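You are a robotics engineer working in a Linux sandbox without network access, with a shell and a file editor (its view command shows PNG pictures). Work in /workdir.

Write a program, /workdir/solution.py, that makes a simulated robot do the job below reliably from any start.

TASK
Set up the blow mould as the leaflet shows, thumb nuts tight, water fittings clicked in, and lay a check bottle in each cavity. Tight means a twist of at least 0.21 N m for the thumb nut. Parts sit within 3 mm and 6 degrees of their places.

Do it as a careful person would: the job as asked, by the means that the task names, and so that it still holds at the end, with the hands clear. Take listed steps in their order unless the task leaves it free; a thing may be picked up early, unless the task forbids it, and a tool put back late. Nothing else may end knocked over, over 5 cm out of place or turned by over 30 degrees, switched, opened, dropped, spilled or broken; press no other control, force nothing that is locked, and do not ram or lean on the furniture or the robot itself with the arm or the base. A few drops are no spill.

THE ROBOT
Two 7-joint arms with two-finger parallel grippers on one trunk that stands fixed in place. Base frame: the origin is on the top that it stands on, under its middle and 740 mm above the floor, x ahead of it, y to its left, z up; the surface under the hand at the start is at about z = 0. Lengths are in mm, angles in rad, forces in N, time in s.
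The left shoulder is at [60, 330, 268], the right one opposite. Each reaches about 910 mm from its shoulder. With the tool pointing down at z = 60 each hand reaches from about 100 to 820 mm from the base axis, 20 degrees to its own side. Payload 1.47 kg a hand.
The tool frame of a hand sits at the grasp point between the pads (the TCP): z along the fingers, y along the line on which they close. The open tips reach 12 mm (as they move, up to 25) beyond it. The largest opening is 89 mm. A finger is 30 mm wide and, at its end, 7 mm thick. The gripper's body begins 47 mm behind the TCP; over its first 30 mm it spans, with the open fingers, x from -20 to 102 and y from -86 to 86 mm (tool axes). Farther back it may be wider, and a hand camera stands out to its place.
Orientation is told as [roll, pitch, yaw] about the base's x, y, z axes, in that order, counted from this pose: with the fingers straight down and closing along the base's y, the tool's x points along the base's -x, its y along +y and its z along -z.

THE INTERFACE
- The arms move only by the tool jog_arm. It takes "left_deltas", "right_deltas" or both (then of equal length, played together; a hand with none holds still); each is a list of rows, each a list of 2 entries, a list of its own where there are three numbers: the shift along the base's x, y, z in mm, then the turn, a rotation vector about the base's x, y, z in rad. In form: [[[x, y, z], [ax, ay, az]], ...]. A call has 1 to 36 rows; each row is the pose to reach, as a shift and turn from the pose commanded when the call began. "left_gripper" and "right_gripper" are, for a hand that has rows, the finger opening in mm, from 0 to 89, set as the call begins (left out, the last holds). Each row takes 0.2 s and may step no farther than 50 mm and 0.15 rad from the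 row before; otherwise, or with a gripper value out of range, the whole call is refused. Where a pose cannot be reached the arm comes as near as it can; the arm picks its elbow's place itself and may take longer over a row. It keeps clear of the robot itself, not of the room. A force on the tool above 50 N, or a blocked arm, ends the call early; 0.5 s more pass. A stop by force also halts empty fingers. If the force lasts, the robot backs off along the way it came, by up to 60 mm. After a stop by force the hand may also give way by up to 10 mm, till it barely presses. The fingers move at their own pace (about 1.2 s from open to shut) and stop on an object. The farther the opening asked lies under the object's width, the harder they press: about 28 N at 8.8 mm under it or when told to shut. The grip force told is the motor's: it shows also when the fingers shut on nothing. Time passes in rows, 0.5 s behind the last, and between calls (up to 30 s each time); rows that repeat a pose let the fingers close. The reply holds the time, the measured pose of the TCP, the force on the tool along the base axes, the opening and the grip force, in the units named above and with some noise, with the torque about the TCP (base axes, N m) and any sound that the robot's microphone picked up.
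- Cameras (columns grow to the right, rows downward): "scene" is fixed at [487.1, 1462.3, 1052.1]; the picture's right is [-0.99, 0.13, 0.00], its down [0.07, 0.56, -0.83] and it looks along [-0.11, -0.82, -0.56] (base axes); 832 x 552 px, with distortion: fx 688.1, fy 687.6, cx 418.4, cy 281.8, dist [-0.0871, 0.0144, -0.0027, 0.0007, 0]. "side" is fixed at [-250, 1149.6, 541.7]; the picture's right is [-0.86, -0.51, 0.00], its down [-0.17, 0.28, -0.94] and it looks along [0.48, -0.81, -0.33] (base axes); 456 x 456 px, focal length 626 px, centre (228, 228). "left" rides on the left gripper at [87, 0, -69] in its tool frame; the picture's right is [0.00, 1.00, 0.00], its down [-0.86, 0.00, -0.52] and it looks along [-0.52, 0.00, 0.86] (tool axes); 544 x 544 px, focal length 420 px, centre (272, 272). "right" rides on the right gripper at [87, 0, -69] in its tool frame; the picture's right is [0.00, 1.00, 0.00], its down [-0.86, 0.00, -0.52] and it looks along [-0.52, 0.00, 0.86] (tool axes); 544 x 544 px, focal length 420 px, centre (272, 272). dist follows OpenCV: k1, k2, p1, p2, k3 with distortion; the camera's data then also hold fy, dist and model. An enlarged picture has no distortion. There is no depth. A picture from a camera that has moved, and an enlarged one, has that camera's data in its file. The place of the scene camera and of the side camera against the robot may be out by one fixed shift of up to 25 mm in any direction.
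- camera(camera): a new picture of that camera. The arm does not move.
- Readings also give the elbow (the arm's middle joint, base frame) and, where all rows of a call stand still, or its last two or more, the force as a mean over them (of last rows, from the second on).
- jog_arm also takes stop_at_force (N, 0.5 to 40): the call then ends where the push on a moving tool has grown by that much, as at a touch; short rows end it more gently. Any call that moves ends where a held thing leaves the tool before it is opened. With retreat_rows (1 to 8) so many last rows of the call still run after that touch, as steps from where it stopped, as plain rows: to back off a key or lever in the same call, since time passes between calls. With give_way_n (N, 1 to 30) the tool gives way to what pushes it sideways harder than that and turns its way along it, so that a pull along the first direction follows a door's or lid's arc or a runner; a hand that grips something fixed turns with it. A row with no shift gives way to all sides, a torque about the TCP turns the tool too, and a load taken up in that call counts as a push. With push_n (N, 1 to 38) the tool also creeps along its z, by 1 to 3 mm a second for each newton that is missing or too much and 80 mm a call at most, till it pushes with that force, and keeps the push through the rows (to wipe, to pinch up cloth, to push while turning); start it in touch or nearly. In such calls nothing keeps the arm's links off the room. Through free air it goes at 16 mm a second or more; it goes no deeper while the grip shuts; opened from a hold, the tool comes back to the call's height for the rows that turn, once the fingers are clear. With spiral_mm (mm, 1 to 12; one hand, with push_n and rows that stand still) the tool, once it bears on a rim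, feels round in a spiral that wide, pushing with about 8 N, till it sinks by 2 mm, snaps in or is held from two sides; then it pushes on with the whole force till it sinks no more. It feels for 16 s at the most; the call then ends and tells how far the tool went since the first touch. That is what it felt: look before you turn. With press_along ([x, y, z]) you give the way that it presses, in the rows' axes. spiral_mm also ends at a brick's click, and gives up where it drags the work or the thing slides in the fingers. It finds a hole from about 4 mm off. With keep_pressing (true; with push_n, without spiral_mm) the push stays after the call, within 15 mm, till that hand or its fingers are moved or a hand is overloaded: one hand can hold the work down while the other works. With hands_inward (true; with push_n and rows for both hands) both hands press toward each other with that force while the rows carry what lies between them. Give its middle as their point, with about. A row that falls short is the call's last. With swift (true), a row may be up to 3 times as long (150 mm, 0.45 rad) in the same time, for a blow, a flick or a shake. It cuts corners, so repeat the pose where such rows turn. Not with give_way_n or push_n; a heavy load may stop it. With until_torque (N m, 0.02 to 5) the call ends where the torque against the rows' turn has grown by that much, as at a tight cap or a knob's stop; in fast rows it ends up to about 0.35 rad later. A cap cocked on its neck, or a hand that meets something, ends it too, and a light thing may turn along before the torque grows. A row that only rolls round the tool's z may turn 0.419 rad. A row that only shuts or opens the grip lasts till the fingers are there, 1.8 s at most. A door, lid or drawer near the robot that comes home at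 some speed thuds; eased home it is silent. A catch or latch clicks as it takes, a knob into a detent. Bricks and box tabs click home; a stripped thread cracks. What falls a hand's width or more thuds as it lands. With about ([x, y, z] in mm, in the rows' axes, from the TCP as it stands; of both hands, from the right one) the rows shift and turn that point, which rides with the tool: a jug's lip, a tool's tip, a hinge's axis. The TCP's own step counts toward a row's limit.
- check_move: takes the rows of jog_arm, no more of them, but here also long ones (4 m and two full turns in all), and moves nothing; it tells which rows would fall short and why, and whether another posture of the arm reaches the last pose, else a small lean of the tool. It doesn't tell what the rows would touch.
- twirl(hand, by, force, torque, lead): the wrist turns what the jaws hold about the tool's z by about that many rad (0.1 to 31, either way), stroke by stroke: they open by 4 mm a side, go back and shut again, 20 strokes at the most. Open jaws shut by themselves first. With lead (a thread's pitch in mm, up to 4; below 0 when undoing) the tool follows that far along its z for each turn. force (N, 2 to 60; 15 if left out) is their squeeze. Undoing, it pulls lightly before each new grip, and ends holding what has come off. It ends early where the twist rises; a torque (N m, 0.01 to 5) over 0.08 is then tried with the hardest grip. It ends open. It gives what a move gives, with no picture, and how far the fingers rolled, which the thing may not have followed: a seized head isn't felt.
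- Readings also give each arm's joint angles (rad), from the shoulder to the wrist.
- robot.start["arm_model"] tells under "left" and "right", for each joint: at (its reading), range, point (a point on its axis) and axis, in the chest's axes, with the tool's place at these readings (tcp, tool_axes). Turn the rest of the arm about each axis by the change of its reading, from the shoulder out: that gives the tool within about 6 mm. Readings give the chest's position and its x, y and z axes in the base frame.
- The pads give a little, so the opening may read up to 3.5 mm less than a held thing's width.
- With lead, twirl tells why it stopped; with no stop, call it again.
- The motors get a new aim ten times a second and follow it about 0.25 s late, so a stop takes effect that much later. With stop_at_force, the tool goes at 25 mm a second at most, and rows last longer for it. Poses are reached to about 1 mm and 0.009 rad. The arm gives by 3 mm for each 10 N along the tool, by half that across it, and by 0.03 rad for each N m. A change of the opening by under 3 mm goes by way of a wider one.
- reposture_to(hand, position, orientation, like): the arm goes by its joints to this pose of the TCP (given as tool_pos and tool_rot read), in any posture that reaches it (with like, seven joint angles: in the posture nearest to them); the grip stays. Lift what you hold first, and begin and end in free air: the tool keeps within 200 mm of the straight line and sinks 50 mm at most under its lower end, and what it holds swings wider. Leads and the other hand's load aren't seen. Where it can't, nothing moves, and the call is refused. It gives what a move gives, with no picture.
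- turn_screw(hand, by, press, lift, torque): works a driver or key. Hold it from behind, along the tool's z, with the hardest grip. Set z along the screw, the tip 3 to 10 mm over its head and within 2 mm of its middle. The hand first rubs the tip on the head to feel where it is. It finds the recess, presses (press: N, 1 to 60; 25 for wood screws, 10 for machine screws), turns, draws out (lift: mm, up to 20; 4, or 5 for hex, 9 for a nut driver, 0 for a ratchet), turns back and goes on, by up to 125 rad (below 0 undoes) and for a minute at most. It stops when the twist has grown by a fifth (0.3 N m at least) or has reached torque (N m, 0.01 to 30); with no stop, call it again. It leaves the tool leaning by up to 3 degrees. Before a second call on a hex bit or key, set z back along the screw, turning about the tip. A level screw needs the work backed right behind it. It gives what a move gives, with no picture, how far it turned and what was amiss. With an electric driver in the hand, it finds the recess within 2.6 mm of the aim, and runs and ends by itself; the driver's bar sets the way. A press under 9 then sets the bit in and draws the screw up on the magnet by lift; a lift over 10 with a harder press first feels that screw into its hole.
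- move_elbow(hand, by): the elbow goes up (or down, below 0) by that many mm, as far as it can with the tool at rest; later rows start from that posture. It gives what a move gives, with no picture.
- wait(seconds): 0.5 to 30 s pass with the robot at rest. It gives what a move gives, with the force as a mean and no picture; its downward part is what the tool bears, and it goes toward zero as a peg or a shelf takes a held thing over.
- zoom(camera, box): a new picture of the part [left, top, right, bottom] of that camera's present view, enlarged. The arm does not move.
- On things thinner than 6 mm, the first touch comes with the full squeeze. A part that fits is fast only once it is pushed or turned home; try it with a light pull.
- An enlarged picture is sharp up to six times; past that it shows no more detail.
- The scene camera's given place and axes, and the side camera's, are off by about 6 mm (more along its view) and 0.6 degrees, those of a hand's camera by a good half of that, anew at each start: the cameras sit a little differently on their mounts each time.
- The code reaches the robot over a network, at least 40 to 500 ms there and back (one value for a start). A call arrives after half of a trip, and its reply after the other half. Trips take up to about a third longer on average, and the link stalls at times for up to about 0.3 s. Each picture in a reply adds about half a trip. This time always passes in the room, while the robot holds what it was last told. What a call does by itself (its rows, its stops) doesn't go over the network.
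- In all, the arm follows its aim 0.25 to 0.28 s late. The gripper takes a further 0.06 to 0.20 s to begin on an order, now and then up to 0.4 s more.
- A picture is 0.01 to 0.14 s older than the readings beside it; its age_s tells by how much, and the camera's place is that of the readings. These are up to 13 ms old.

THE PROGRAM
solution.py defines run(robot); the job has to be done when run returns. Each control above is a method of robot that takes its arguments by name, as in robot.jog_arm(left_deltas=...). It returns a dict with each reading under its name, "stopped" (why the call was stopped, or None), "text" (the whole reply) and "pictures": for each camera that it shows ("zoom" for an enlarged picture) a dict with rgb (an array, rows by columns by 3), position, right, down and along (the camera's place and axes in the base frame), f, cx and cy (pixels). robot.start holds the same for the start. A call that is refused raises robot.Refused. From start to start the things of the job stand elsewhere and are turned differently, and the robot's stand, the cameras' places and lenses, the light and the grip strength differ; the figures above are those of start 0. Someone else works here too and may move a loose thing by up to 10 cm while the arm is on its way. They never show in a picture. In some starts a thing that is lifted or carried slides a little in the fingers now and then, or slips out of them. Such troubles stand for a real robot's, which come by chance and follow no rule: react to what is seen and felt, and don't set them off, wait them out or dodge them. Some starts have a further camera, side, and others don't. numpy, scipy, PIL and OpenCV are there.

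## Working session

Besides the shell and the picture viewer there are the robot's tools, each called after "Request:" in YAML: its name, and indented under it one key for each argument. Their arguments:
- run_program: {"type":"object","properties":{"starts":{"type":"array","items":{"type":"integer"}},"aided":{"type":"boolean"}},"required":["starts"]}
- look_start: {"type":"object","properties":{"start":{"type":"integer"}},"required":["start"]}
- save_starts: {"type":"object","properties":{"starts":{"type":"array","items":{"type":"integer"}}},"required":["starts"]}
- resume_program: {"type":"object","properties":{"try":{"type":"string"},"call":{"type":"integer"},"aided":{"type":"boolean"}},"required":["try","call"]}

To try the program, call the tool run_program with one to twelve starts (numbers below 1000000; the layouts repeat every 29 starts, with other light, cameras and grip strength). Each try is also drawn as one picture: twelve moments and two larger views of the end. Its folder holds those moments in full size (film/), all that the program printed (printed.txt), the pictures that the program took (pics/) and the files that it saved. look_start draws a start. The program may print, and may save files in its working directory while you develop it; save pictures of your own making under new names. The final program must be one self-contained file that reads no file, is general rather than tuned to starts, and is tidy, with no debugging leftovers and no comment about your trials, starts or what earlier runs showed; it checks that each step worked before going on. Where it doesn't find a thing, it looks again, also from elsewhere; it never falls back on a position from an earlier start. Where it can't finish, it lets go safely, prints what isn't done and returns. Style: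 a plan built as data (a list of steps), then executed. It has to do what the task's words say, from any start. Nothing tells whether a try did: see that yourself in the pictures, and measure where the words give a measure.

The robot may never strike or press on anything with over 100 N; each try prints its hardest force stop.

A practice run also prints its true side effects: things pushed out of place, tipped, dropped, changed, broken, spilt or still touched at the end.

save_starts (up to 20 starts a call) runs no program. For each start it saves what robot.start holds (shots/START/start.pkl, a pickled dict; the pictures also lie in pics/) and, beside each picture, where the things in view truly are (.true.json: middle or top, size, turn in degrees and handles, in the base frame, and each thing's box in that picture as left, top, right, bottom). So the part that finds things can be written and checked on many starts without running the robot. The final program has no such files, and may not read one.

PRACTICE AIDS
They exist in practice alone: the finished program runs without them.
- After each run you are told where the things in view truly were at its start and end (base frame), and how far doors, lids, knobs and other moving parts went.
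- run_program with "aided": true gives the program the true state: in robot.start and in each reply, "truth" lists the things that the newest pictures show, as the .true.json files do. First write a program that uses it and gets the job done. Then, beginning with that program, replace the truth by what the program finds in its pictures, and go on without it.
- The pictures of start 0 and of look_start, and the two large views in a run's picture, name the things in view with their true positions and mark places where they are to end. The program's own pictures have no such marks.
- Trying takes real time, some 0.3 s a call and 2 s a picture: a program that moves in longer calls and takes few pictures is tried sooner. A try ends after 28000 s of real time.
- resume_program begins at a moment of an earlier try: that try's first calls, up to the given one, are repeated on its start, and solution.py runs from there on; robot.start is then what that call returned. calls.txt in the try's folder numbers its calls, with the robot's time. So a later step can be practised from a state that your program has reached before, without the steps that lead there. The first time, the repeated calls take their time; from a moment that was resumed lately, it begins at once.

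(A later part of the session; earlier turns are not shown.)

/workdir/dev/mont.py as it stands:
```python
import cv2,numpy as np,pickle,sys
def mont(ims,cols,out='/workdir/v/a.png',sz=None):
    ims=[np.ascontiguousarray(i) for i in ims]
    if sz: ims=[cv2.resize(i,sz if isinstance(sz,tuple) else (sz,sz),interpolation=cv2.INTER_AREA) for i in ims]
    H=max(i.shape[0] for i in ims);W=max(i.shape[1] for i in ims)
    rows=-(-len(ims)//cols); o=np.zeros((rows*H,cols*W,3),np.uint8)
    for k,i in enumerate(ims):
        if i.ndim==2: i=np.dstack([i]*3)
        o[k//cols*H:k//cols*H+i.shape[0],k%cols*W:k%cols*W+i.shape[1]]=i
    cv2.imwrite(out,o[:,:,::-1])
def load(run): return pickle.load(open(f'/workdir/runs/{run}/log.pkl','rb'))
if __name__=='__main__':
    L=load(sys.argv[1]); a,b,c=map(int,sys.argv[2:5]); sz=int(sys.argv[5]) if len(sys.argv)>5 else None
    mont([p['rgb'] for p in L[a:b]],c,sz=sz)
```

```bash
cd /workdir; ls dev dev/src; ls runs/039_start94; grep -n "" runs/039_start94/printed.txt | head -40; for s in 90 91 92 94 96 98 101 105 106 112 113 114; do echo $s snap=$(grep -c -i "snap" runs/039_start$s/verbose.txt) tq=$(grep -c "torque asked for" runs/039_start$s/verbose.txt); done
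```

```text
dev:
ba.py
base.py
build.py
ed.py
gt.py
kin.py
lib.py
m1.py
m2.py
m3.py
m4.py
measure.py
mont.py
ortho.py
plot.py
src
src_023
src_028
src_029
src_034
src_035
src_035b
src_036
src_039
t_arm.py
t_as2.py
t_as3.py
t_as4.py
t_as5.py
t_aside.py
t_col.py
t_dim.py
t_drop.py
t_dshow.py
t_g2.py
t_grasp.py
t_id.py
t_leaf.py
t_plan.py
t_probe.py
t_probe2.py
t_ray.py
t_reg.py
t_route.py
t_self.py
t_show.py
t_tidy.py
t_tmp.py
t_tmp2.py
t_tmp3.py
t_tmp4.py
t_top.py
t_unex.py
t_v.py
truth.py
x_drop.py
x_log.py
x_probe.py
x_probe2.py
x_self.py
x_survey.py
x_t.py
x_work.py

dev/src:
10_geometry.py
20_things.py
30_fit.py
35_search.py
40_arm.py
50_rig.py
60_look.py
70_grasp.py
80_work.py
90_plan.py
95_run.py
calls.txt
film
film.png
log.pkl
pics
printed.txt
snap123.pkl
snap147.pkl
snap172.pkl
snap195.pkl
snap222.pkl
snap251.pkl
snap317.pkl
snap339.pkl
snap389.pkl
snap464.pkl
snap526.pkl
snap562.pkl
solution.py
verbose.txt
1:#272 body insert on the red side: the body insert slipped out of the fingers.
2:#349 clamp bar on the near stud: the clamp bar slipped out of the fingers.
3:#400 thumb nut on the far stud: the thumb nut does not sit in the fingers as it should.
4:#477 thumb nut on the near stud: the thumb nut slipped out of the fingers.
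5:#573 red water fitting on the red side: the red water fitting slipped out of the fingers.
6:#607 red water fitting on the red side: the red water fitting was not gripped squarely.
7:#646  SHOVE red water fitting [ 125. -359.    9.] None 4s
8:#646 red water fitting on the red side: no hand gets at the red water fitting.
9:#655  SHOVE red water fitting [ 126. -359.    9.] None 7s
10:#655 red water fitting on the red side: no hand gets at the red water fitting.
11:#664  SHOVE red water fitting [ 125. -359.    9.] None 6s
12:#664 red water fitting on the red side: no hand gets at the red water fitting.
13:#673  SHOVE red water fitting [ 125. -359.    9.] None 9s
14:#673 red water fitting on the red side: no hand gets at the red water fitting.
15:#682  SHOVE red water fitting [ 125. -359.    9.] None 6s
16:#682 red water fitting on the red side: no hand gets at the red water fitting.
17:#691  SHOVE red water fitting [ 125. -359.    9.] None 6s
18:#691 red water fitting on the red side: no hand gets at the red water fitting.
19:#700  SHOVE red water fitting [ 125. -359.    9.] None 6s
20:#700 red water fitting on the red side: no hand gets at the red water fitting.
21:#709  SHOVE red water fitting [ 125. -359.    9.] None 14s
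22:#709 red water fitting on the red side: no hand gets at the red water fitting.
23:#718  SHOVE red water fitting [ 126. -359.    9.] None 5s
24:#718 red water fitting on the red side: no hand gets at the red water fitting.
25:#727  SHOVE red water fitting [ 125. -359.    9.] None 6s
26:#727 red water fitting on the red side: no hand gets at the red water fitting.
27:#736  SHOVE red water fitting [ 125. -359.    9.] None 7s
28:#736 red water fitting on the red side: no hand gets at the red water fitting.
29:#745  SHOVE red water fitting [ 125. -359.    9.] None 6s
30:#745 red water fitting on the red side: no hand gets at the red water fitting.
31:#754 Stopped: gave up on the red water fitting on the red side.
32:#758 Not done: red water fitting on the red side.
33:#758 Not done: guide bush on the blue side.
34:#758 Not done: guide bush on the red side.
35:#758 Not done: guide pin on the blue side.
36:#758 Not done: guide pin on the red side.
37:#758 Not done: check bottle on the blue side.
38:#758 Not done: check bottle on the red side.
39:                                                                                                                                                                                                                                                                                                                                                                                                                                                                                                                                                                                                                                                                                                                                                                                                                                                                                                                                                                                                                                                                                                                                                                                                                                                
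40:fitted 11 calls 758 views 207 real 3280 cpu 859 mem 410
90 snap=2 tq=2
91 snap=2 tq=2
92 snap=2 tq=2
94 snap=1 tq=2
96 snap=2 tq=2
98 snap=2 tq=2
101 snap=2 tq=2
105 snap=2 tq=2
106 snap=2 tq=2
112 snap=2 tq=2
113 snap=2 tq=2
114 snap=2 tq=2
```

```bash
cd /workdir; cat dev/src/70_grasp.py
```

```text
# ---------------------------------------------------------------- planning how to move a thing

DEPTHS = (4, 5.5, 7, 9, 11, 14, 17, 20, 24, 29)     # how far the finger tips reach onto a thing
OFFSETS = (0, 5, -5, 9, -9, 12, -12)                # how far the pads stand aside
STEEPEST = 1.62                                     # how far the hand may tilt
WAY_IN = (0, 14, 35, 70)                            # where on its way in the hand's room is checked
LEAST_ROOM = 0.5

Stop = namedtuple("Stop", "cost place opening posture")     # the thing's pose at one end of a move
Move = namedtuple("Move", "cost hand grip start end")
Shove = namedtuple("Shove", "cost hand posture start end")  # with the tool's poses


@dataclass(eq=False)
class Grip:
    cost: float
    pose: np.ndarray    # the tool's pose in the thing's frame
    width: float


@functools.cache
def grips(kind, phase):
    """The ways to hold a kind, in steps of the hand's pitch that begin at a share (phase) of one step.

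    The cost grows as the hold gets shorter, shallower or more lopsided.
    """
    found = []
    for hold in kind.holds:
        is_endwise = hold.axis is Z     # all pitches are alike then
        for pitch in (np.arange(1 if is_endwise else 24) + phase) * np.pi / 12:
            z = turn(hold.axis * pitch) @ (X if is_endwise else -Z)
            axes = np.column_stack([np.cross(hold.axis, z), hold.axis, z])
            patch, middle = hold.patch @ axes, kind.shape.middle @ axes
            for depth, offset in itertools.product(DEPTHS, OFFSETS):
                front = patch[:, 2].min() + depth
                reached = patch[(patch[:, 2] < front - 0.5) & (patch[:, 2] > front - PAD_LENGTH)]
                origin = np.array([reached[:, 0].mean() + offset, patch[0, 1], front - tip(hold.width)])
                touched = reached[abs(reached[:, 0] - origin[0]) < PAD_HALF_WIDTH - 2]
                if len(touched) > 3:
                    centre = touched.mean(0)
                    cost = 3 / norm(touched.std(0)) + 3 / (front - centre[2]) + 0.02 * norm(centre - middle)
                    found.append(Grip(cost + 0.04 * abs(offset) + is_endwise, frame(axes @ origin, axes), hold.width))
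    return found


def fits_in_hand(kind, grip):
    skin = apply(inv(grip.pose), kind.shape.skin)
    return fingers(round(grip.width)).shape.bulk_distance(skin).min() > -0.7 and PALM.bulk_distance(skin).min() > 4


def is_axial(grip):
    return grip.pose[2, 2] < -0.999 and norm(grip.pose[:2, 3]) < 0.1


def hover_over(tools, places, kind):
    """The tool poses, on the way out, at which the hand and what it holds are high enough to travel."""
    hand = np.vstack([fingers(20).shape.corners, PALM.corners])
    lowest = np.minimum(apply(tools, hand)[..., 2].min(-1), apply(places, kind.shape.corners)[..., 2].min(-1))
    way = way_out(tools)
    return shifted(tools, way * (np.maximum(CRUISE - lowest, 25) / way[..., 2])[..., None])


def tilt_cost(tools):
    tilt = np.arccos(np.clip(-tools[..., 2, 2], -1, 1))
    return np.where((tilt < STEEPEST) & (abs(tools[..., 2, 1]) < 0.8), 1.1 * tilt + abs(tools[..., 2, 1]), np.inf)


def squared(thing):
    """A thing's pose, with a round one turned about its axis so that its y axis is level."""
    if not thing.kind.is_round:
        return thing.pose
    z = thing.pose[:3, 2]
    y = unit(np.cross(z, X) if abs(z[2]) > 0.997 else np.cross(Z, z))
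    return frame(thing.pose[:3, 3], np.column_stack([np.cross(y, z), y, z]))


class Planner:
    """Chooses the hand, the grip and the postures with which a thing goes from where it is to another place."""

    def __init__(self, eyes, thing, failed):
        self.rig, self.room, self.eyes, self.thing, self.kind = eyes.rig, eyes.room, eyes, thing, thing.kind
        self.failed = failed        # the hands and tool poses that did not work
        self.starts = squared(thing) @ np.array(thing.kind.likes)
        self.room_at_start = functools.cache(lambda grip: self.elbow_room(grip, self.starts, (7, 4.5, 3)))
        self.start = functools.cache(
            lambda hand, grip: self.best_stop(hand, grip, self.starts, *self.room_at_start(grip)))

    def elbow_room(self, grip, places, spares):
        """For each place: a cost for how tight it is for the hand, and the best opening of the jaws."""
        tools = places @ grip.pose
        costs, openings = tilt_cost(tools), np.zeros(len(tools))
        left = np.flatnonzero(np.isfinite(costs) & (apply(tools, PALM.corners)[..., 2].min(1) > 4))
        shut = self.rig.hand_clearance(tools[left], grip.width, [self.thing], 7) if len(left) else np.zeros(0)
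        left, shut, room = left[shut > LEAST_ROOM], shut[shut > LEAST_ROOM], np.zeros(len(tools))
        for spare in spares if len(left) else ():
            way = np.array([shifted(tools[left], way_out(tools[left]) * d) for d in WAY_IN])
            clear = self.rig.hand_clearance(way.reshape(-1, 4, 4), grip.width + 2 * spare, [self.thing], 7)
            clear = np.minimum(clear.reshape(len(way), -1).min(0), np.minimum(shut, spare))
            better = clear > room[left]
            room[left[better]], openings[left[better]] = clear[better], grip.width + 2 * spare
        return np.where(room > LEAST_ROOM, costs + np.maximum(0, 6 - room) ** 2 / 16, np.inf), openings

    def reluctance(self, hand, tools):
        """A cost for each tool pose that is like one that did not work."""
        costs = np.zeros(len(tools))
        for other_hand, tool in self.failed:
            alike = norm(rotvec(tools[:, :3, :3] @ tool[:3, :3].T), axis=1) < 0.35
            costs += (0.5 + 2 * alike) * (other_hand == hand) * (norm(tools[:, :3, 3] - tool[:3, 3], axis=1) < 25)
        return costs

    def best_stop(self, hand, grip, places, costs, openings):
        usable = np.flatnonzero(np.isfinite(costs))
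        tools = places[usable] @ grip.pose
        postures, strain = self.rig.postures(hand, hover_over(tools, places[usable], self.kind), tools)
        total = costs[usable] + strain + self.reluctance(hand, tools)
        total += 0.08 * abs(postures - self.rig.joints(hand)).max(1)
        i = total.argmin()
        return Stop(total[i], places[usable[i]], openings[usable[i]], postures[i])

    def roomy_grips(self, ends, axial, phase):
        """The grips, good ones first, for which the hand has room at both ends of a move."""
        choice = [grip for grip in grips(self.kind, phase) if is_axial(grip) or not axial]
        poses = np.array([grip.pose for grip in choice])[:, None]
        bounds = [grip.cost for grip in choice] + tilt_cost(self.starts @ poses).min(1) + tilt_cost(ends @ poses).min(1)
        for grip in (choice[i] for i in bounds.argsort() if np.isfinite(bounds[i])):
            tightness = self.room_at_start(grip)[0].min()
            if np.isfinite(tightness) and fits_in_hand(self.kind, grip):
                at_end = self.elbow_room(grip, ends, (5, 3))
                if np.isfinite(at_end[0].min()):
                    yield grip.cost + tightness + at_end[0].min(), grip, at_end

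    def direct(self, ends, axial=False, phase=0.0):
        """The best move that takes the thing to one of some poses, if there is one."""
        options, moves = self.roomy_grips(ends, axial, phase), []
        for round_ in range(8):
            batch = sorted(itertools.islice(options, 24), key=lambda option: option[0])
            for cost, grip, at_end in batch:
                if moves and cost > min(moves)[0] - 0.5:
                    break
                for hand in HANDS:
                    start = self.start(hand, grip)
                    end = np.isfinite(start.cost) and self.best_stop(hand, grip, ends, *at_end)
                    if end and np.isfinite(end.cost):
                        total = grip.cost + start.cost + end.cost + 0.3 * (hand != self.rig.hand)
                        moves.append(Move(total + 1e-9 * len(moves), hand, grip, start, end))
            if not batch or (moves and min(moves).cost < 5 + round_):
                break
        return min(moves, default=None)

    def free_spots(self):
        """A few spots on the bench that have much room around them and suit both arms."""
        thing, (low, high) = self.thing, self.eyes.bench
        spots = grid(steps(140, 520, 20), steps(low[1] + 120, high[1] - 120, 20), [10])
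        room = self.room.distance(spots, [thing], thing.shape.radius + 90, bench=False) - thing.shape.radius
        reaches = np.array([norm(spots - arm.base, axis=1) for arm in self.rig.arms.values()])
        merits = room - 0.15 * abs(reaches.min(0) - 390) - 0.1 * np.maximum(0, reaches.max(0) - 680)
        merits -= 0.04 * norm(spots - thing.middle, axis=1) + 1000 * (room < 12)
        for _ in range(3):
            best = spots[merits.argmax()]
            merits[norm(spots - best, axis=1) < 150] = -np.inf
            yield best * (1, 1, 0)

    def resting_places(self):
        """For each way to rest that is no worse than the present one, and each free spot: the poses there."""
        kind = self.kind
        tilt = angle(self.thing.pose[:3, :3] @ kind.rests[0], Z)
        ledges = apply(self.eyes.mould.pose, grid([75, -55], [125, -125], [MOULD_TOP]))
        for up in kind.rests:
            gain, is_usual = tilt - angle(up, kind.rests[0]), up is kind.rests[0]
            rolls = kind.likes[::12] if kind.is_round and abs(up[2]) < 1 else kind.likes[:1]
            poses = np.array([frame(axes=turn(Z * yaw) @ turn(swing(up, Z))) @ roll
                              for yaw in circle(12) + np.pi / 12 for roll in rolls])
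            centred = -apply(poses, kind.shape.middle[None])[:, 0] * (1, 1, 0)
            poses = shifted(poses, centred - np.outer(apply(poses, kind.shape.corners)[..., 2].min(1), Z))
            if is_usual or gain > -1:
                yield from (shifted(poses, spot) for spot in self.free_spots())
            if not is_usual and gain > 1:     # the mould's edge leaves room for a hand that lies level
                yield from (shifted(poses, spot) for spot in ledges)

    def by_way_of_bench(self):
        """A move that sets the thing down where and how it is easier to take, if there is one."""
        tries = itertools.product((0.0, 0.5, 0.25, 0.75), self.resting_places())
        return next(filter(None, (self.direct(places, phase=phase) for phase, places in tries)), None)

    def slides(self):
        """Level directions, each with the lengths that the thing can slide and how crowded it is after each."""
        thing, lengths = self.thing, np.arange(0, 170, 10.0)
        skin = apply(thing.pose, thing.shape.skin)
        body = skin[skin[:, 2] > skin[:, 2].min() + 3]
        around = np.vstack([ring(thing.middle, thing.shape.radius + r, 12)[:, :3] for r in (0, 15, 30)])
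        for way in turn(np.outer(np.arange(24) * np.pi / 12, Z)) @ self.eyes.mould.pose[:3, 0]:
            shifts, ends = lengths[:, None, None] * way, trail(frame(thing.middle), way, lengths)
            gaps = self.room.distance(body + shifts, [thing], 3).min(1)
            free = np.logical_and.accumulate(gaps > min(gaps[0], 0) - 2.5)
            crowding = 8 * (self.room.distance(around + shifts, [thing], 3) < 0).mean(1)
            crowding += 3 * norm(off_columns(ends, 200), axis=1) + 0.02 * np.maximum(0, abs(ends[:, 0, 3] - 330) - 190)
            if free[2]:
                yield way, lengths[free], crowding[free]

    def strokes(self, way):
        """Poses from which the shut fingers, moving in a direction, meet the thing well, each with a cost."""
        thing, points = self.thing, fingers(0).shape.skin[::2]
        aside, low, high = np.cross(Z, way), *np.percentile(apply(thing.pose, thing.shape.skin)[:, 2], (0, 100))
        for yaw, lean, offset, level in itertools.product(np.arange(4) * np.pi / 2, (0, 0.5), (0, 7, -7, 14, -14),
                                                          (0.25, 0.7)):
            axes = turn(-aside * lean) @ turn(Z * (yaw + np.arctan2(way[1], way[0]))) @ HAND_DOWN
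            tool = frame(thing.middle + offset * aside - tip(0) * axes[:, 2], axes)
            tool = shifted(tool, Z * (low + level * (high - low) - apply(tool, points)[:, 2].min()))
            tools = trail(tool, way, np.arange(-thing.shape.radius - 24, 0, 2))
            gaps = thing.shape.bulk_distance(apply(inv(thing.pose) @ tools, points)).min(1)
            if gaps[0] > 2.5 and gaps.min() < -3:
                yield 0.05 * abs(offset) + lean + level, tools[np.argmax(gaps < 2.5) - 1]

    def shove(self):
        """A level push with shut jaws toward where the thing has more room, if there is one."""
        def is_clear(tools):
            return self.rig.hand_clearance(tools, 0, [self.thing], 3) > 1

        shoves = []
        for way, lengths, crowding in sorted(self.slides(), key=lambda slide: slide[2].min())[:12]:
            for cost, start in self.strokes(way):
                if is_clear(trail(start, way_out(start), WAY_IN)).all():
                    tools = trail(start, way, lengths)
                    usable = np.logical_and.accumulate(is_clear(tools)) & (lengths > 15)
                    costs = np.where(usable, cost + crowding + 0.002 * lengths + 20 / (lengths + 1), np.inf)
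                    shoves.append((costs.min(), start, tools[costs.argmin()]))
        options = []
        for hand in HANDS if shoves else ():
            costs, starts, ends = map(np.array, zip(*shoves))
            postures, strain = self.rig.postures(hand, hover_over(starts, self.thing.pose, self.kind), starts, ends)
            total = costs + strain + self.reluctance(hand, starts)
            i = total.argmin()
            options += [Shove(total[i], hand, postures[i], starts[i], ends[i])] if np.isfinite(total[i]) else []
        return min(options, default=None, key=lambda option: option.cost)
```

```bash
cd /workdir; cat dev/src/80_work.py dev/src/90_plan.py dev/src/95_run.py
```

```text
# ---------------------------------------------------------------- doing the steps

ATTEMPTS = 15
TOLERANCE = (2.6, 0.09)     # mm and rad, a little under what the task allows
TIGHT = 0.32                # N m, with a margin over what the task asks
THREAD_LEAD = 1.25
BOTTLE_SPOT = 42.0          # how far from its bottom a bottle is touched


class Worker:
    """Carries out the steps of the plan."""

    def __init__(self, robot):
        self.rig = Rig(robot)
        self.room, self.eyes = self.rig.room, Eyes(self.rig)
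        self.failed = []        # the hands and tool poses that did not work
        self.fitted = {}        # the part of each step that is done, by the step's name
        self.fastened = set()   # the names of the steps whose parts were felt to be fast
        self.origin = None      # where the held thing was taken from

    def carry_out(self, step):
        """Work at a step until its part is found to sit in its place."""
        for _ in range(ATTEMPTS):
            for neighbour in step.neighbours:
                self.review(neighbour)
            thing = self.part_for(step)
            try:
                if not self.is_done(step, thing):
                    self.advance(step, thing)
            except Trouble as trouble:
                print(f"{step.name}: {trouble}.")
                self.recover(step, thing)
                continue
            if self.is_done(step, thing):
                thing.placed, self.fitted[step.name] = True, thing
                return
        raise Trouble(f"gave up on the {step.name}")

    def review(self, step):
        """See that a step's part has stayed in its place, and take the step up again if it has not."""
        thing = self.fitted[step.name]
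        if not self.is_found_in_place(step, thing):
            thing.placed = False
            del self.fitted[step.name]
            self.recover(step, thing)
            self.carry_out(step)

    def goal(self, step, hand=None):
        """A step's place, by one arm's own measure if a hand is given."""
        return self.eyes.mould_for.get(hand, self.eyes.mould.pose) @ step.place

    def sits(self, step, thing):
        return np.less(mismatch(step.kind, thing.pose, self.goal(step, self.rig.hand)), TOLERANCE).all()

    def is_done(self, step, thing):
        return self.sits(step, thing) and (not step.fasten or step.name in self.fastened)

    def is_on_seat(self, step, thing):
        local = inv(self.goal(step)) @ thing.pose
        return norm(local[:2, 3]) < 3.5 and local[2, 3] < step.entry + 1 and local[2, 2] > 0.96

    def part_for(self, step):
        if all(thing.placed for thing in self.room.all_of(step.kind)):
            self.eyes.search()
        loose = [thing for thing in self.room.all_of(step.kind) if not thing.placed]
        if not loose:
            raise Trouble(f"no {step.kind.name} is to be found")
        return min(loose, key=lambda thing: norm((thing.pose - self.goal(step))[:3, 3]))

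    def advance(self, step, thing):
        """Bring a step's part to its place, or at least to where it is easier to take."""
        ends = shifted(self.goal(step), Z * step.drop) @ np.array(step.kind.likes)
        planner = Planner(self.eyes, thing, self.failed)
        move = planner.direct(ends, axial=step.kind is NUT)
        if move is None:
            self.rearrange(thing, planner)
            return
        self.fastened.discard(step.name)
        self.take_hold(thing, move)
        if not (step.fasten and self.is_on_seat(step, thing) and self.rig.is_caught()):
            self.carry(move)
            step.bring(self, step, shifted(move.end.place, -Z * step.drop))
        if step.fasten:
            step.fasten(self, step)
            self.fastened.add(step.name)
        self.let_go(move.end.opening)
        if not self.is_found_in_place(step, thing, from_here=True):
            raise Trouble(f"the {thing.kind.name} is not found in its place")

    def recover(self, step, thing):
        """Free the hand after some trouble, and find the step's part again."""
        if self.rig.held:
            with contextlib.suppress(Trouble):
                self.put_back()
        self.stand_down()
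        if not (thing.kind is BOTTLE and not thing.rechecked and self.feel_for_bottle(step, thing)):
            self.eyes.find_again(thing)

    # ---- checking

    def is_found_in_place(self, step, thing, from_here=False):
        if thing.kind is BOTTLE:
            return self.feel_for_bottle(step, thing) and self.sits(step, thing)
        thing.pose = self.goal(step, self.rig.hand)
        views = [self.rig.view(thing.middle, thing.shape.radius + 14)] if from_here else []
        return self.eyes.measure(thing, views) > 0.55 and self.sits(step, thing)

    def feel_for_bottle(self, step, thing):
        """A bottle hardly shows in its cavity, so touch its top, and ease it home if its mouth rests on the lip.

        Tells whether it lies there, and notes how.
        """
        rig, goal = self.rig, self.goal(step)
        top = apply(goal, Z * BOTTLE_SPOT) + Z * BOTTLE_RADIUS
        poses = np.array([frame(top + Z * (45 + tip(0)), turn(Z * yaw) @ HAND_DOWN) for yaw in circle(8)])
        rig.reach(poses, np.zeros(len(poses)))
        rig.jaws(0)
        above = rig.aim
        for push in (0, 6, 10):
            if push:
                rig.glide(shifted(rig.aim, -6 * (Z + goal[:3, 2])), 0.8, stop_at_force=push)
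                rig.glide(shifted(above, -Z * 30), 10)
            if push or rig.glide(shifted(above, -Z * 30), 4, stop_at_force=2.5):
                rig.glide(shifted(above, -Z * 51), 1, stop_at_force=2.5)
            excess = rig.tool()[2, 3] - tip(0) - top[2]
            if not 1.5 < excess < 13:
                break
        rig.glide(above, 10)
        if -3.5 < excess < 13:
            lean = np.cross(goal[:3, 2], Z) * max(0, excess - 1) / BOTTLE_SPOT
            thing.pose = turned(shifted(goal, Z * min(excess, 1)), lean, goal[:3, 3])
        return -3.5 < excess < 13

    # ---- taking and leaving

    def take_hold(self, thing, move):
        rig, start, grip = self.rig, move.start, move.grip
        self.failed.append((move.hand, start.place @ grip.pose))
        hover = hover_over(start.place @ grip.pose, start.place, thing.kind)
        rig.travel(move.hand, start.posture, hover, start.opening)
        if rig.gap < start.opening - 1:
            rig.jaws(start.opening)
        seen = self.eyes.sight(thing, 8)
        if seen.merit < 0.45 and not thing.rechecked:
            self.failed.pop()
            raise Trouble(f"the {thing.kind.name} is not where it was")
        place = seen.pose @ inv(thing.pose) @ start.place if seen.merit > 0.45 else start.place
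        thing.pose, tool = place, place @ grip.pose
        if rig.hand_clearance(tool[None], start.opening, [thing])[0] < -0.5 or not rig.can_glide(tool):
            raise Trouble(f"the hand does not get at the {thing.kind.name}")
        if not rig.approach(tool, way_out(tool), 16):
            raise Trouble(f"the hand met something on its way to the {thing.kind.name}")
        rig.jaws(0)
        if not -3.5 < rig.gap - grip.width < 2:
            rig.jaws(start.opening)
            raise Trouble(f"the {thing.kind.name} was not gripped squarely")
        self.failed.pop()
        self.origin = start._replace(place=place)
        rig.take(thing, grip.pose)

    def carry(self, move):
        rig, end, tool = self.rig, move.end, move.end.place @ move.grip.pose
        rig.rise()
        try:
            rig.travel(move.hand, end.posture, hover_over(tool, end.place, rig.held.kind))
        except Trouble:
            self.failed += [(move.hand, tool)] if rig.held else []
            raise

    def set_down(self, stop):
        tool = shifted(stop.place, -Z) @ self.rig.grasp
        self.rig.approach(tool, way_out(tool), 10, force=2.5)
        self.let_go(stop.opening)

    def let_go(self, opening):
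        self.rig.held = None
        self.rig.jaws(opening)
        self.rig.rise()

    def rearrange(self, thing, planner):
        """Set a thing down where and how it is easier to take. If it is hemmed in, look again, and then shove it."""
        move = planner.by_way_of_bench()
        if move:
            self.take_hold(thing, move)
            self.carry(move)
            self.eyes.check_grasp()
            self.set_down(move.end)
        elif thing.rechecked:
            self.shove(thing, planner.shove())
        else:
            self.eyes.look_around(thing.middle)
        self.eyes.find_again(thing)

    def shove(self, thing, plan):
        if plan is None:
            raise Trouble(f"no hand gets at the {thing.kind.name}")
        rig = self.rig
        self.failed.append((plan.hand, plan.start))
        rig.travel(plan.hand, plan.posture, hover_over(plan.start, thing.pose, thing.kind), widest=0)
        if rig.approach(plan.start, way_out(plan.start), 16):
            rig.glide(plan.end, 4, stop_at_force=9)
            pushed = (rig.tool() - plan.start)[:3, 3] * (1, 1, 0)
            thing.pose = shifted(thing.pose, pushed)
            rig.glide(shifted(rig.aim, -4 * unit(pushed)))
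        rig.rise()

    def put_back(self):
        """Return what the hand holds to where it was taken from."""
        rig, origin = self.rig, self.origin
        rig.rise()
        rig.travel(rig.hand, origin.posture, hover_over(origin.place @ rig.grasp, origin.place, rig.held.kind))
        self.set_down(origin)

    def stand_down(self):
        """Lower what the hand still holds until it bears, let go of it and draw the hand clear."""
        rig = self.rig
        rig.held = None
        with contextlib.suppress(Trouble):
            if rig.is_gripping:
                rig.glide(rig.tool())
                rig.glide(shifted(rig.aim, -Z * rig.aim[2, 3]), 4, stop_at_force=3)
                rig.jaws(rig.gap + 10)
            rig.rise()

    def withdraw(self):
        """Let go, and take the hand well away from the work."""
        self.stand_down()
        with contextlib.suppress(Trouble):
            if not self.rig.is_gripping:
                self.rig.park(self.rig.hand)

    # ---- bringing a part onto its seat

    def insert(self, step, place, leads=(), depth=0.0, force=4.0, spiral=3.0):
        """Lower the held part by way of some offsets to depth mm above its place, feeling for the seat at need."""
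        rig, thing, hover, first_grasp = self.rig, self.rig.held, self.rig.aim, self.rig.grasp
        for _ in range(3):
            rig.grasp = first_grasp
            self.eyes.check_grasp()
            seat = self.eyes.mould_error(apply(place, thing.shape.middle)) @ place
            lowest = shifted(seat, Z * max(depth, step.drop)) @ rig.grasp
            if rig.hand_clearance(lowest[None], rig.gap, [thing])[0] < -1:
                raise Trouble(f"the {thing.kind.name} has slid too far in the fingers")
            way = [shifted(seat, offset) @ rig.grasp for offset in leads or [Z * (step.entry + 3)]]
            if all(rig.glide(tool, 4, stop_at_force=force) for tool in way):
                rig.trim()
                if self.lower_to(seat[2, 3] + depth, force) < 1.5:
                    return
                rig.feel_round(spiral)
                if self.lower_to(seat[2, 3] + depth, force) < 2.2:
                    return
            rig.glide(shifted(rig.aim, Z * (hover[2, 3] - rig.aim[2, 3])), 8)
        raise Trouble(f"the {thing.kind.name} does not go in")

    def lower_to(self, height, force):
        """Lower the held part to a height, or until it bears. Gives how far above that height it is then."""
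        rig = self.rig
        rig.glide(shifted(rig.aim, Z * (height - 0.7 - rig.held.pose[2, 3])), 1.5, stop_at_force=force)
        return rig.held.pose[2, 3] - height

    def push_to_end(self, step, place):
        """Lower an insert a little short of its end of the pocket, and slide it up to that end."""
        rig, outward = self.rig, self.eyes.mould.pose[:3, 0] * np.sign(step.place[0, 3])
        self.insert(step, shifted(place, -4 * outward), depth=2.5)
        for force in (7, 13):
            short = (place - rig.held.pose)[:3, 3] @ outward
            if short > 1.2:
                rig.glide(shifted(rig.tool(), Z * (place[2, 3] + 1.5 - rig.held.pose[2, 3])))
                rig.glide(shifted(rig.aim, (short + force / 3) * outward), 1, stop_at_force=force)
        self.lower_to(place[2, 3], 5)

    def lay_on_stud(self, step, place):
        """Bring a bar down beside the inserts' blocks, and in over its stud."""
        aside, over_stud = 3 * self.eyes.mould.pose[:3, 0] * np.sign(step.place[0, 3]), STUD_TOP - MOULD_TOP + 2
        self.insert(step, place, [Z * (step.entry + 5) + aside, Z * over_stud + aside, Z * over_stud], depth=1)

    def start_thread(self, step, place):
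        """Set a nut on its stud, and turn it under a light push until it holds."""
        rig, nut = self.rig, self.rig.held
        for _ in range(2):
            self.insert(step, place, depth=7.4, force=3, spiral=2)
            if rig.roll_room() < 2.7:
                rig.roll(rig.roll_room() - 2.7, nut.middle)
            for _ in range(5):
                if rig.lean(-0.8 * Z)[2] > 3:
                    break
            rig.roll(2.5, nut.middle)
            if rig.is_caught():
                return
            rig.rise()
        raise Trouble("the thumb nut does not take the thread")

    def set_in_port(self, step, place):
        self.insert(step, place, depth=6)

    def lay_in_cavity(self, step, place):
        """Bring a bottle's bottom up to the base insert while its mouth is still above the neck's lip, and lower it."""
        rig, along = self.rig, self.eyes.mould.pose[:3, 0]
        self.insert(step, shifted(place, 3 * along), depth=15.5, force=2.5)
        for _ in range(3):
            if rig.glide(shifted(rig.aim, -13 * along), 0.8, stop_at_force=2.5):
                raise Trouble("the check bottle does not meet the base insert")
            if self.lower_to(place[2, 3] + step.drop - 1.3, 2.5) < 2:
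                return
            rig.glide(shifted(rig.aim, 2 * Z))

    # ---- making a part fast

    def tighten(self, step):
        """Take a centred grip on a nut that is on its thread, and turn it until it is tight."""
        rig, nut = self.rig, self.rig.held
        rig.held = None
        rig.jaws(rig.gap + 9)
        axis = self.goal(step, rig.hand)[:3, 3] * (1, 1, 0)
        upright = turned(rig.aim, swing(rig.aim[:3, 2], -Z), axis)[:3, :3]
        rig.glide(frame(axis + Z * (nut.pose[2, 3] + 5 + tip(nut.kind.holds[0].width)), upright), 2, stop_at_force=5)
        for _ in range(6):
            stop = rig.command("twirl", None, hand=rig.hand, by=20, lead=THREAD_LEAD, torque=TIGHT)["stopped"]
            if stop and "torque asked for" in stop:
                return
            if stop:
                break
        raise Trouble(f"the thumb nut does not get tight ({stop})")

    def click_in(self, step):
        """Press a fitting home, giving way sideways, and try it with a light pull."""
        rig, force = self.rig, np.zeros(3)
        for _ in range(14):
            force = rig.lean(0.2 * force * (1, 1, 0) - 1.5 * Z)
            if force[2] > (10 if rig.has_snapped else 25):
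                break
        if not rig.is_caught():
            raise Trouble(f"the {step.kind.name} does not click in")
# ---------------------------------------------------------------- the plan

# place: the part's pose in the mould's frame. entry: how far above it the part meets its seat's rim.
# bring, fasten: how it gets there and how it is made fast. drop: how far above its place it may be let go.
# neighbours: the earlier steps whose loose parts it must fit between, and which are checked again first.
Step = namedtuple("Step", "name kind place entry bring fasten drop neighbours", defaults=[Worker.insert, None, 0, ()])
BLUE_SIDE, RED_SIDE = SIDES
SIDE_NAMES = {BLUE_SIDE: "on the blue side", RED_SIDE: "on the red side"}
STUD_NAMES = {1: "on the far stud", -1: "on the near stud"}


def in_pocket(kind, x, side, **how):
    return Step(f"{kind.name} {SIDE_NAMES[side]}", kind, frame((x, side * POCKET_Y, POCKET_FLOOR)), **how)


def on_stud(kind, end, height, **how):
    return Step(f"{kind.name} {STUD_NAMES[end]}", kind, frame((end * STUD_X, 0, MOULD_TOP + height)), **how)


def in_hole(kind, x, side, spigot, **how):
    return Step(f"{kind.name} {SIDE_NAMES[side]}", kind, frame((x, side * HOLE_Y, MOULD_TOP - spigot)), spigot, **how)


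def in_cavity(kind, x, side, **how):
    place = frame((x, side * POCKET_Y, POCKET_FLOOR + INSERT_HEIGHT - 0.7), turn(Y * np.pi / 2))
    return Step(f"{kind.name} {SIDE_NAMES[side]}", kind, place, **how)


BASES = [in_pocket(BASE, -49.25, side, entry=15.4, bring=Worker.push_to_end) for side in SIDES]
NECKS = [in_pocket(NECK, 44.75, side, entry=15.4, bring=Worker.push_to_end) for side in SIDES]
PLAN = [
    *BASES,
    *NECKS,
    *(in_pocket(BODY, -4.5, side, entry=INSERT_HEIGHT, neighbours=ends) for side, *ends in zip(SIDES, BASES, NECKS)),
    *(on_stud(BAR, end, 4.1, entry=22.5, bring=Worker.lay_on_stud, drop=3) for end in SIDES),
    *(on_stud(NUT, end, 8.1, entry=10.1, bring=Worker.start_thread, fasten=Worker.tighten) for end in SIDES),
    in_hole(BLUE, PORT_X, BLUE_SIDE, 11, bring=Worker.set_in_port, fasten=Worker.click_in),
    in_hole(RED, PORT_X, RED_SIDE, 11, bring=Worker.set_in_port, fasten=Worker.click_in),
    *(in_hole(BUSH, -side * GUIDE_X, side, 12.9) for side in SIDES),
    *(in_hole(PIN, side * GUIDE_X, side, 12.8) for side in SIDES),
    *(in_cavity(BOTTLE, -37.2, side, entry=24, bring=Worker.lay_in_cavity, drop=6.7) for side in SIDES),
]
UNCLAMPED = [step for step in PLAN if step.kind in (BLUE, RED, BUSH, PIN, BOTTLE)]
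def run(robot):
    worker = Worker(robot)
    try:
        worker.eyes.survey()
        for step in PLAN:
            worker.carry_out(step)
        for step in UNCLAMPED:
            worker.review(step)
    except Trouble as trouble:
        print(f"Stopped: {trouble}.")
    finally:
        worker.withdraw()
        for step in PLAN:
            if step.name not in worker.fitted:
                print(f"Not done: {step.name}.")
```

```bash
cd /workdir; awk -F'[# ]' '{n=$2+0; if(n>=555 && n<=650) print}' runs/039_start94/verbose.txt | cut -c1-220 | head -150
```

```text
(no output)
```

```bash
cd /workdir; wc runs/039_start94/verbose.txt; grep -n "red water" runs/039_start94/verbose.txt | head -40 | cut -c1-200; cat dev/lib.py | head -90
```

```text
  736 15517 79193 runs/039_start94/verbose.txt
53:  identify#4 ['red'] [  92. -420.   15.] -> red water fitting [  96.7 -412.9   18. ] tilt 0 merit 0.88 0.4s
524:== STEP red water fitting on the red side call 562 real 2032
525: move red water fitting [  97. -413.   18.] w17 right c3.8(1.5 1.5 0.7) tilt 30->30 open 14 tip [ 3.  0. 24.] end [ 225. -278.   29.] 7s
530:  sight v148 red water fitting shift [-0.08  0.38  0.  ] turn 0.000 merit 0.89
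536:red water fitting on the red side: the red water fitting slipped out of the fingers.
549:  identify#33 ['red'] [ 118. -437.   15.] -> red water fitting [ 115.5 -446.5    8.6] tilt 91 merit 0.87 11.1s
562:  identify#34 ['red'] [ 118. -437.   15.] -> red water fitting [ 115.6 -446.4    8.8] tilt 91 merit 0.86 3.1s
563: move red water fitting [ 116. -446.    9.] w17 right c5.5(2.4 1.6 1.5) tilt 29->30 open 14 tip [-2.  0. 31.] end [416. 130.   9.] 23s
566:  sight v157 red water fitting shift [-0.05  0.09  0.  ] turn 0.007 merit 0.83
572:red water fitting on the red side: the red water fitting was not gripped squarely.
591:  identify#38 ['red'] [ 132. -353.   15.] -> red water fitting [ 125.5 -359.3    9. ] tilt 92 merit 0.79 4.9s
601:  identify#39 ['red'] [ 125. -359.    9.] -> red water fitting [ 125.4 -359.5    9. ] tilt 92 merit 0.77 2.8s
604:  identify#40 ['red'] [ 125. -359.    9.] -> red water fitting [ 125.4 -359.5    9. ] tilt 91 merit 0.79 3.0s
605: SHOVE red water fitting [ 125. -359.    9.] None 4s
606:red water fitting on the red side: no hand gets at the red water fitting.
610:  identify#41 ['red'] [ 125. -359.    9.] -> red water fitting [ 125.6 -359.3    9. ] tilt 91 merit 0.81 1.6s
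614:  identify#42 ['red'] [ 125. -359.    9.] -> red water fitting [ 125.6 -359.3    9. ] tilt 92 merit 0.83 2.6s
615: SHOVE red water fitting [ 126. -359.    9.] None 7s
616:red water fitting on the red side: no hand gets at the red water fitting.
620:  identify#43 ['red'] [ 126. -359.    9.] -> red water fitting [ 125.4 -359.5    8.9] tilt 91 merit 0.78 1.9s
624:  identify#44 ['red'] [ 126. -359.    9.] -> red water fitting [ 125.4 -359.4    8.8] tilt 92 merit 0.72 3.0s
625: SHOVE red water fitting [ 125. -359.    9.] None 6s
626:red water fitting on the red side: no hand gets at the red water fitting.
630:  identify#45 ['red'] [ 125. -359.    9.] -> red water fitting [ 125.4 -359.3    8.9] tilt 91 merit 0.74 1.6s
634:  identify#46 ['red'] [ 125. -359.    9.] -> red water fitting [ 125.4 -359.3    8.9] tilt 91 merit 0.76 2.5s
635: SHOVE red water fitting [ 125. -359.    9.] None 9s
636:red water fitting on the red side: no hand gets at the red water fitting.
640:  identify#47 ['red'] [ 125. -359.    9.] -> red water fitting [ 125.5 -359.3    9.2] tilt 91 merit 0.79 2.4s
644:  identify#48 ['red'] [ 125. -359.    9.] -> red water fitting [ 125.3 -359.3    8.9] tilt 91 merit 0.77 3.5s
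645: SHOVE red water fitting [ 125. -359.    9.] None 6s
646:red water fitting on the red side: no hand gets at the red water fitting.
650:  identify#49 ['red'] [ 125. -359.    9.] -> red water fitting [ 125.2 -359.3    8.9] tilt 91 merit 0.77 2.2s
654:  identify#50 ['red'] [ 125. -359.    9.] -> red water fitting [ 125.3 -359.3    9. ] tilt 91 merit 0.75 2.7s
655: SHOVE red water fitting [ 125. -359.    9.] None 6s
656:red water fitting on the red side: no hand gets at the red water fitting.
664:  identify#52 ['red'] [ 125. -359.    9.] -> red water fitting [ 125.5 -359.2    8.8] tilt 91 merit 0.74 2.5s
665: SHOVE red water fitting [ 125. -359.    9.] None 6s
666:red water fitting on the red side: no hand gets at the red water fitting.
670:  identify#53 ['red'] [ 125. -359.    9.] -> red water fitting [ 125.4 -359.4    9. ] tilt 91 merit 0.72 3.6s
674:  identify#54 ['red'] [ 125. -359.    9.] -> red water fitting [ 125.5 -359.4    9.2] tilt 91 merit 0.72 4.1s
import sys,time,pickle,glob; sys.path.insert(0,'/workdir/dev')
for _f in sorted(glob.glob('/workdir/dev/src/*.py')): exec(compile(open(_f).read(),_f,'exec'))
from mont import mont,load
np.set_printoptions(precision=2,suppress=True,linewidth=200)
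CORR0={'left':frame([-.64,-3.15,7.04],turn(np.array([1.24,.68,6.39])*1e-3)),'right':frame([-.79,1.54,0],turn(np.array([-.16,.39,-.19])*1e-3))}
def bright(view,s=1): return cv2.resize((255*(view.rgb/255.)**.7).astype(np.uint8),None,fx=s,fy=s)
def draw(view,shape,pose,im=None,col=(0,255,0),others=(),s=1):
    if im is None: im=bright(view,s)
    e=view.visible_edges(shape,pose,others)
    for u in view.project(apply(pose,e[:,:3])): cv2.circle(im,tuple(((u+.5)*s-.5).round().astype(int).tolist()),1,col,-1)
    return im
def startpkl(s): return pickle.load(open(f'/workdir/shots/{s}/start.pkl','rb'))
ALLK={k.name:k for k in (*SMALL_KINDS,BAR,MOULD,TRAY,BAR_REST,LEAFLET,ARM_COLUMN,POLE)}
class Log:
        if not path.endswith('.pkl'): path=sorted(glob.glob('/workdir/runs/%s*'%path))[0]+'/log.pkl'
        s.L=L=pickle.load(open(path,'rb')); s._v={}
        def cam(h,c):
            k=object.__new__(Camera); k.shift,k.spin=np.zeros(3),np.eye(3)
            if isinstance(c,dict): k.correction,k.tint=c['correction'],c['tint']
            else: k.correction,k.tint=c[1],c[2]
            return k
        s.cams={h:cam(h,c) for h,c in L['cameras'].items()}
        s.arms={h:Arm(L['start'],h) for h in HANDS}
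    def view(s,n):
        if n not in s._v:
            d=s.L['views'][n]; g=d['given']
            pic=dict(right=g[:3,0],down=g[:3,1],along=g[:3,2],position=g[:3,3],f=d['f'],cx=d['centre'][0]+.5,cy=d['centre'][1]+.5,rgb=cv2.imdecode(d['rgb'],1))
            s._v[n]=View(pic,s.cams[d['hand']],fingers(round(d['gap'])),d['balls'])
        return s._v[n]
    def room(s,lst=None):
        r=Room(s.arms.values()); r.things=[Thing(ALLK[n],p.copy()) for n,p in (s.L['room'] if lst is None else lst)]; return r
```

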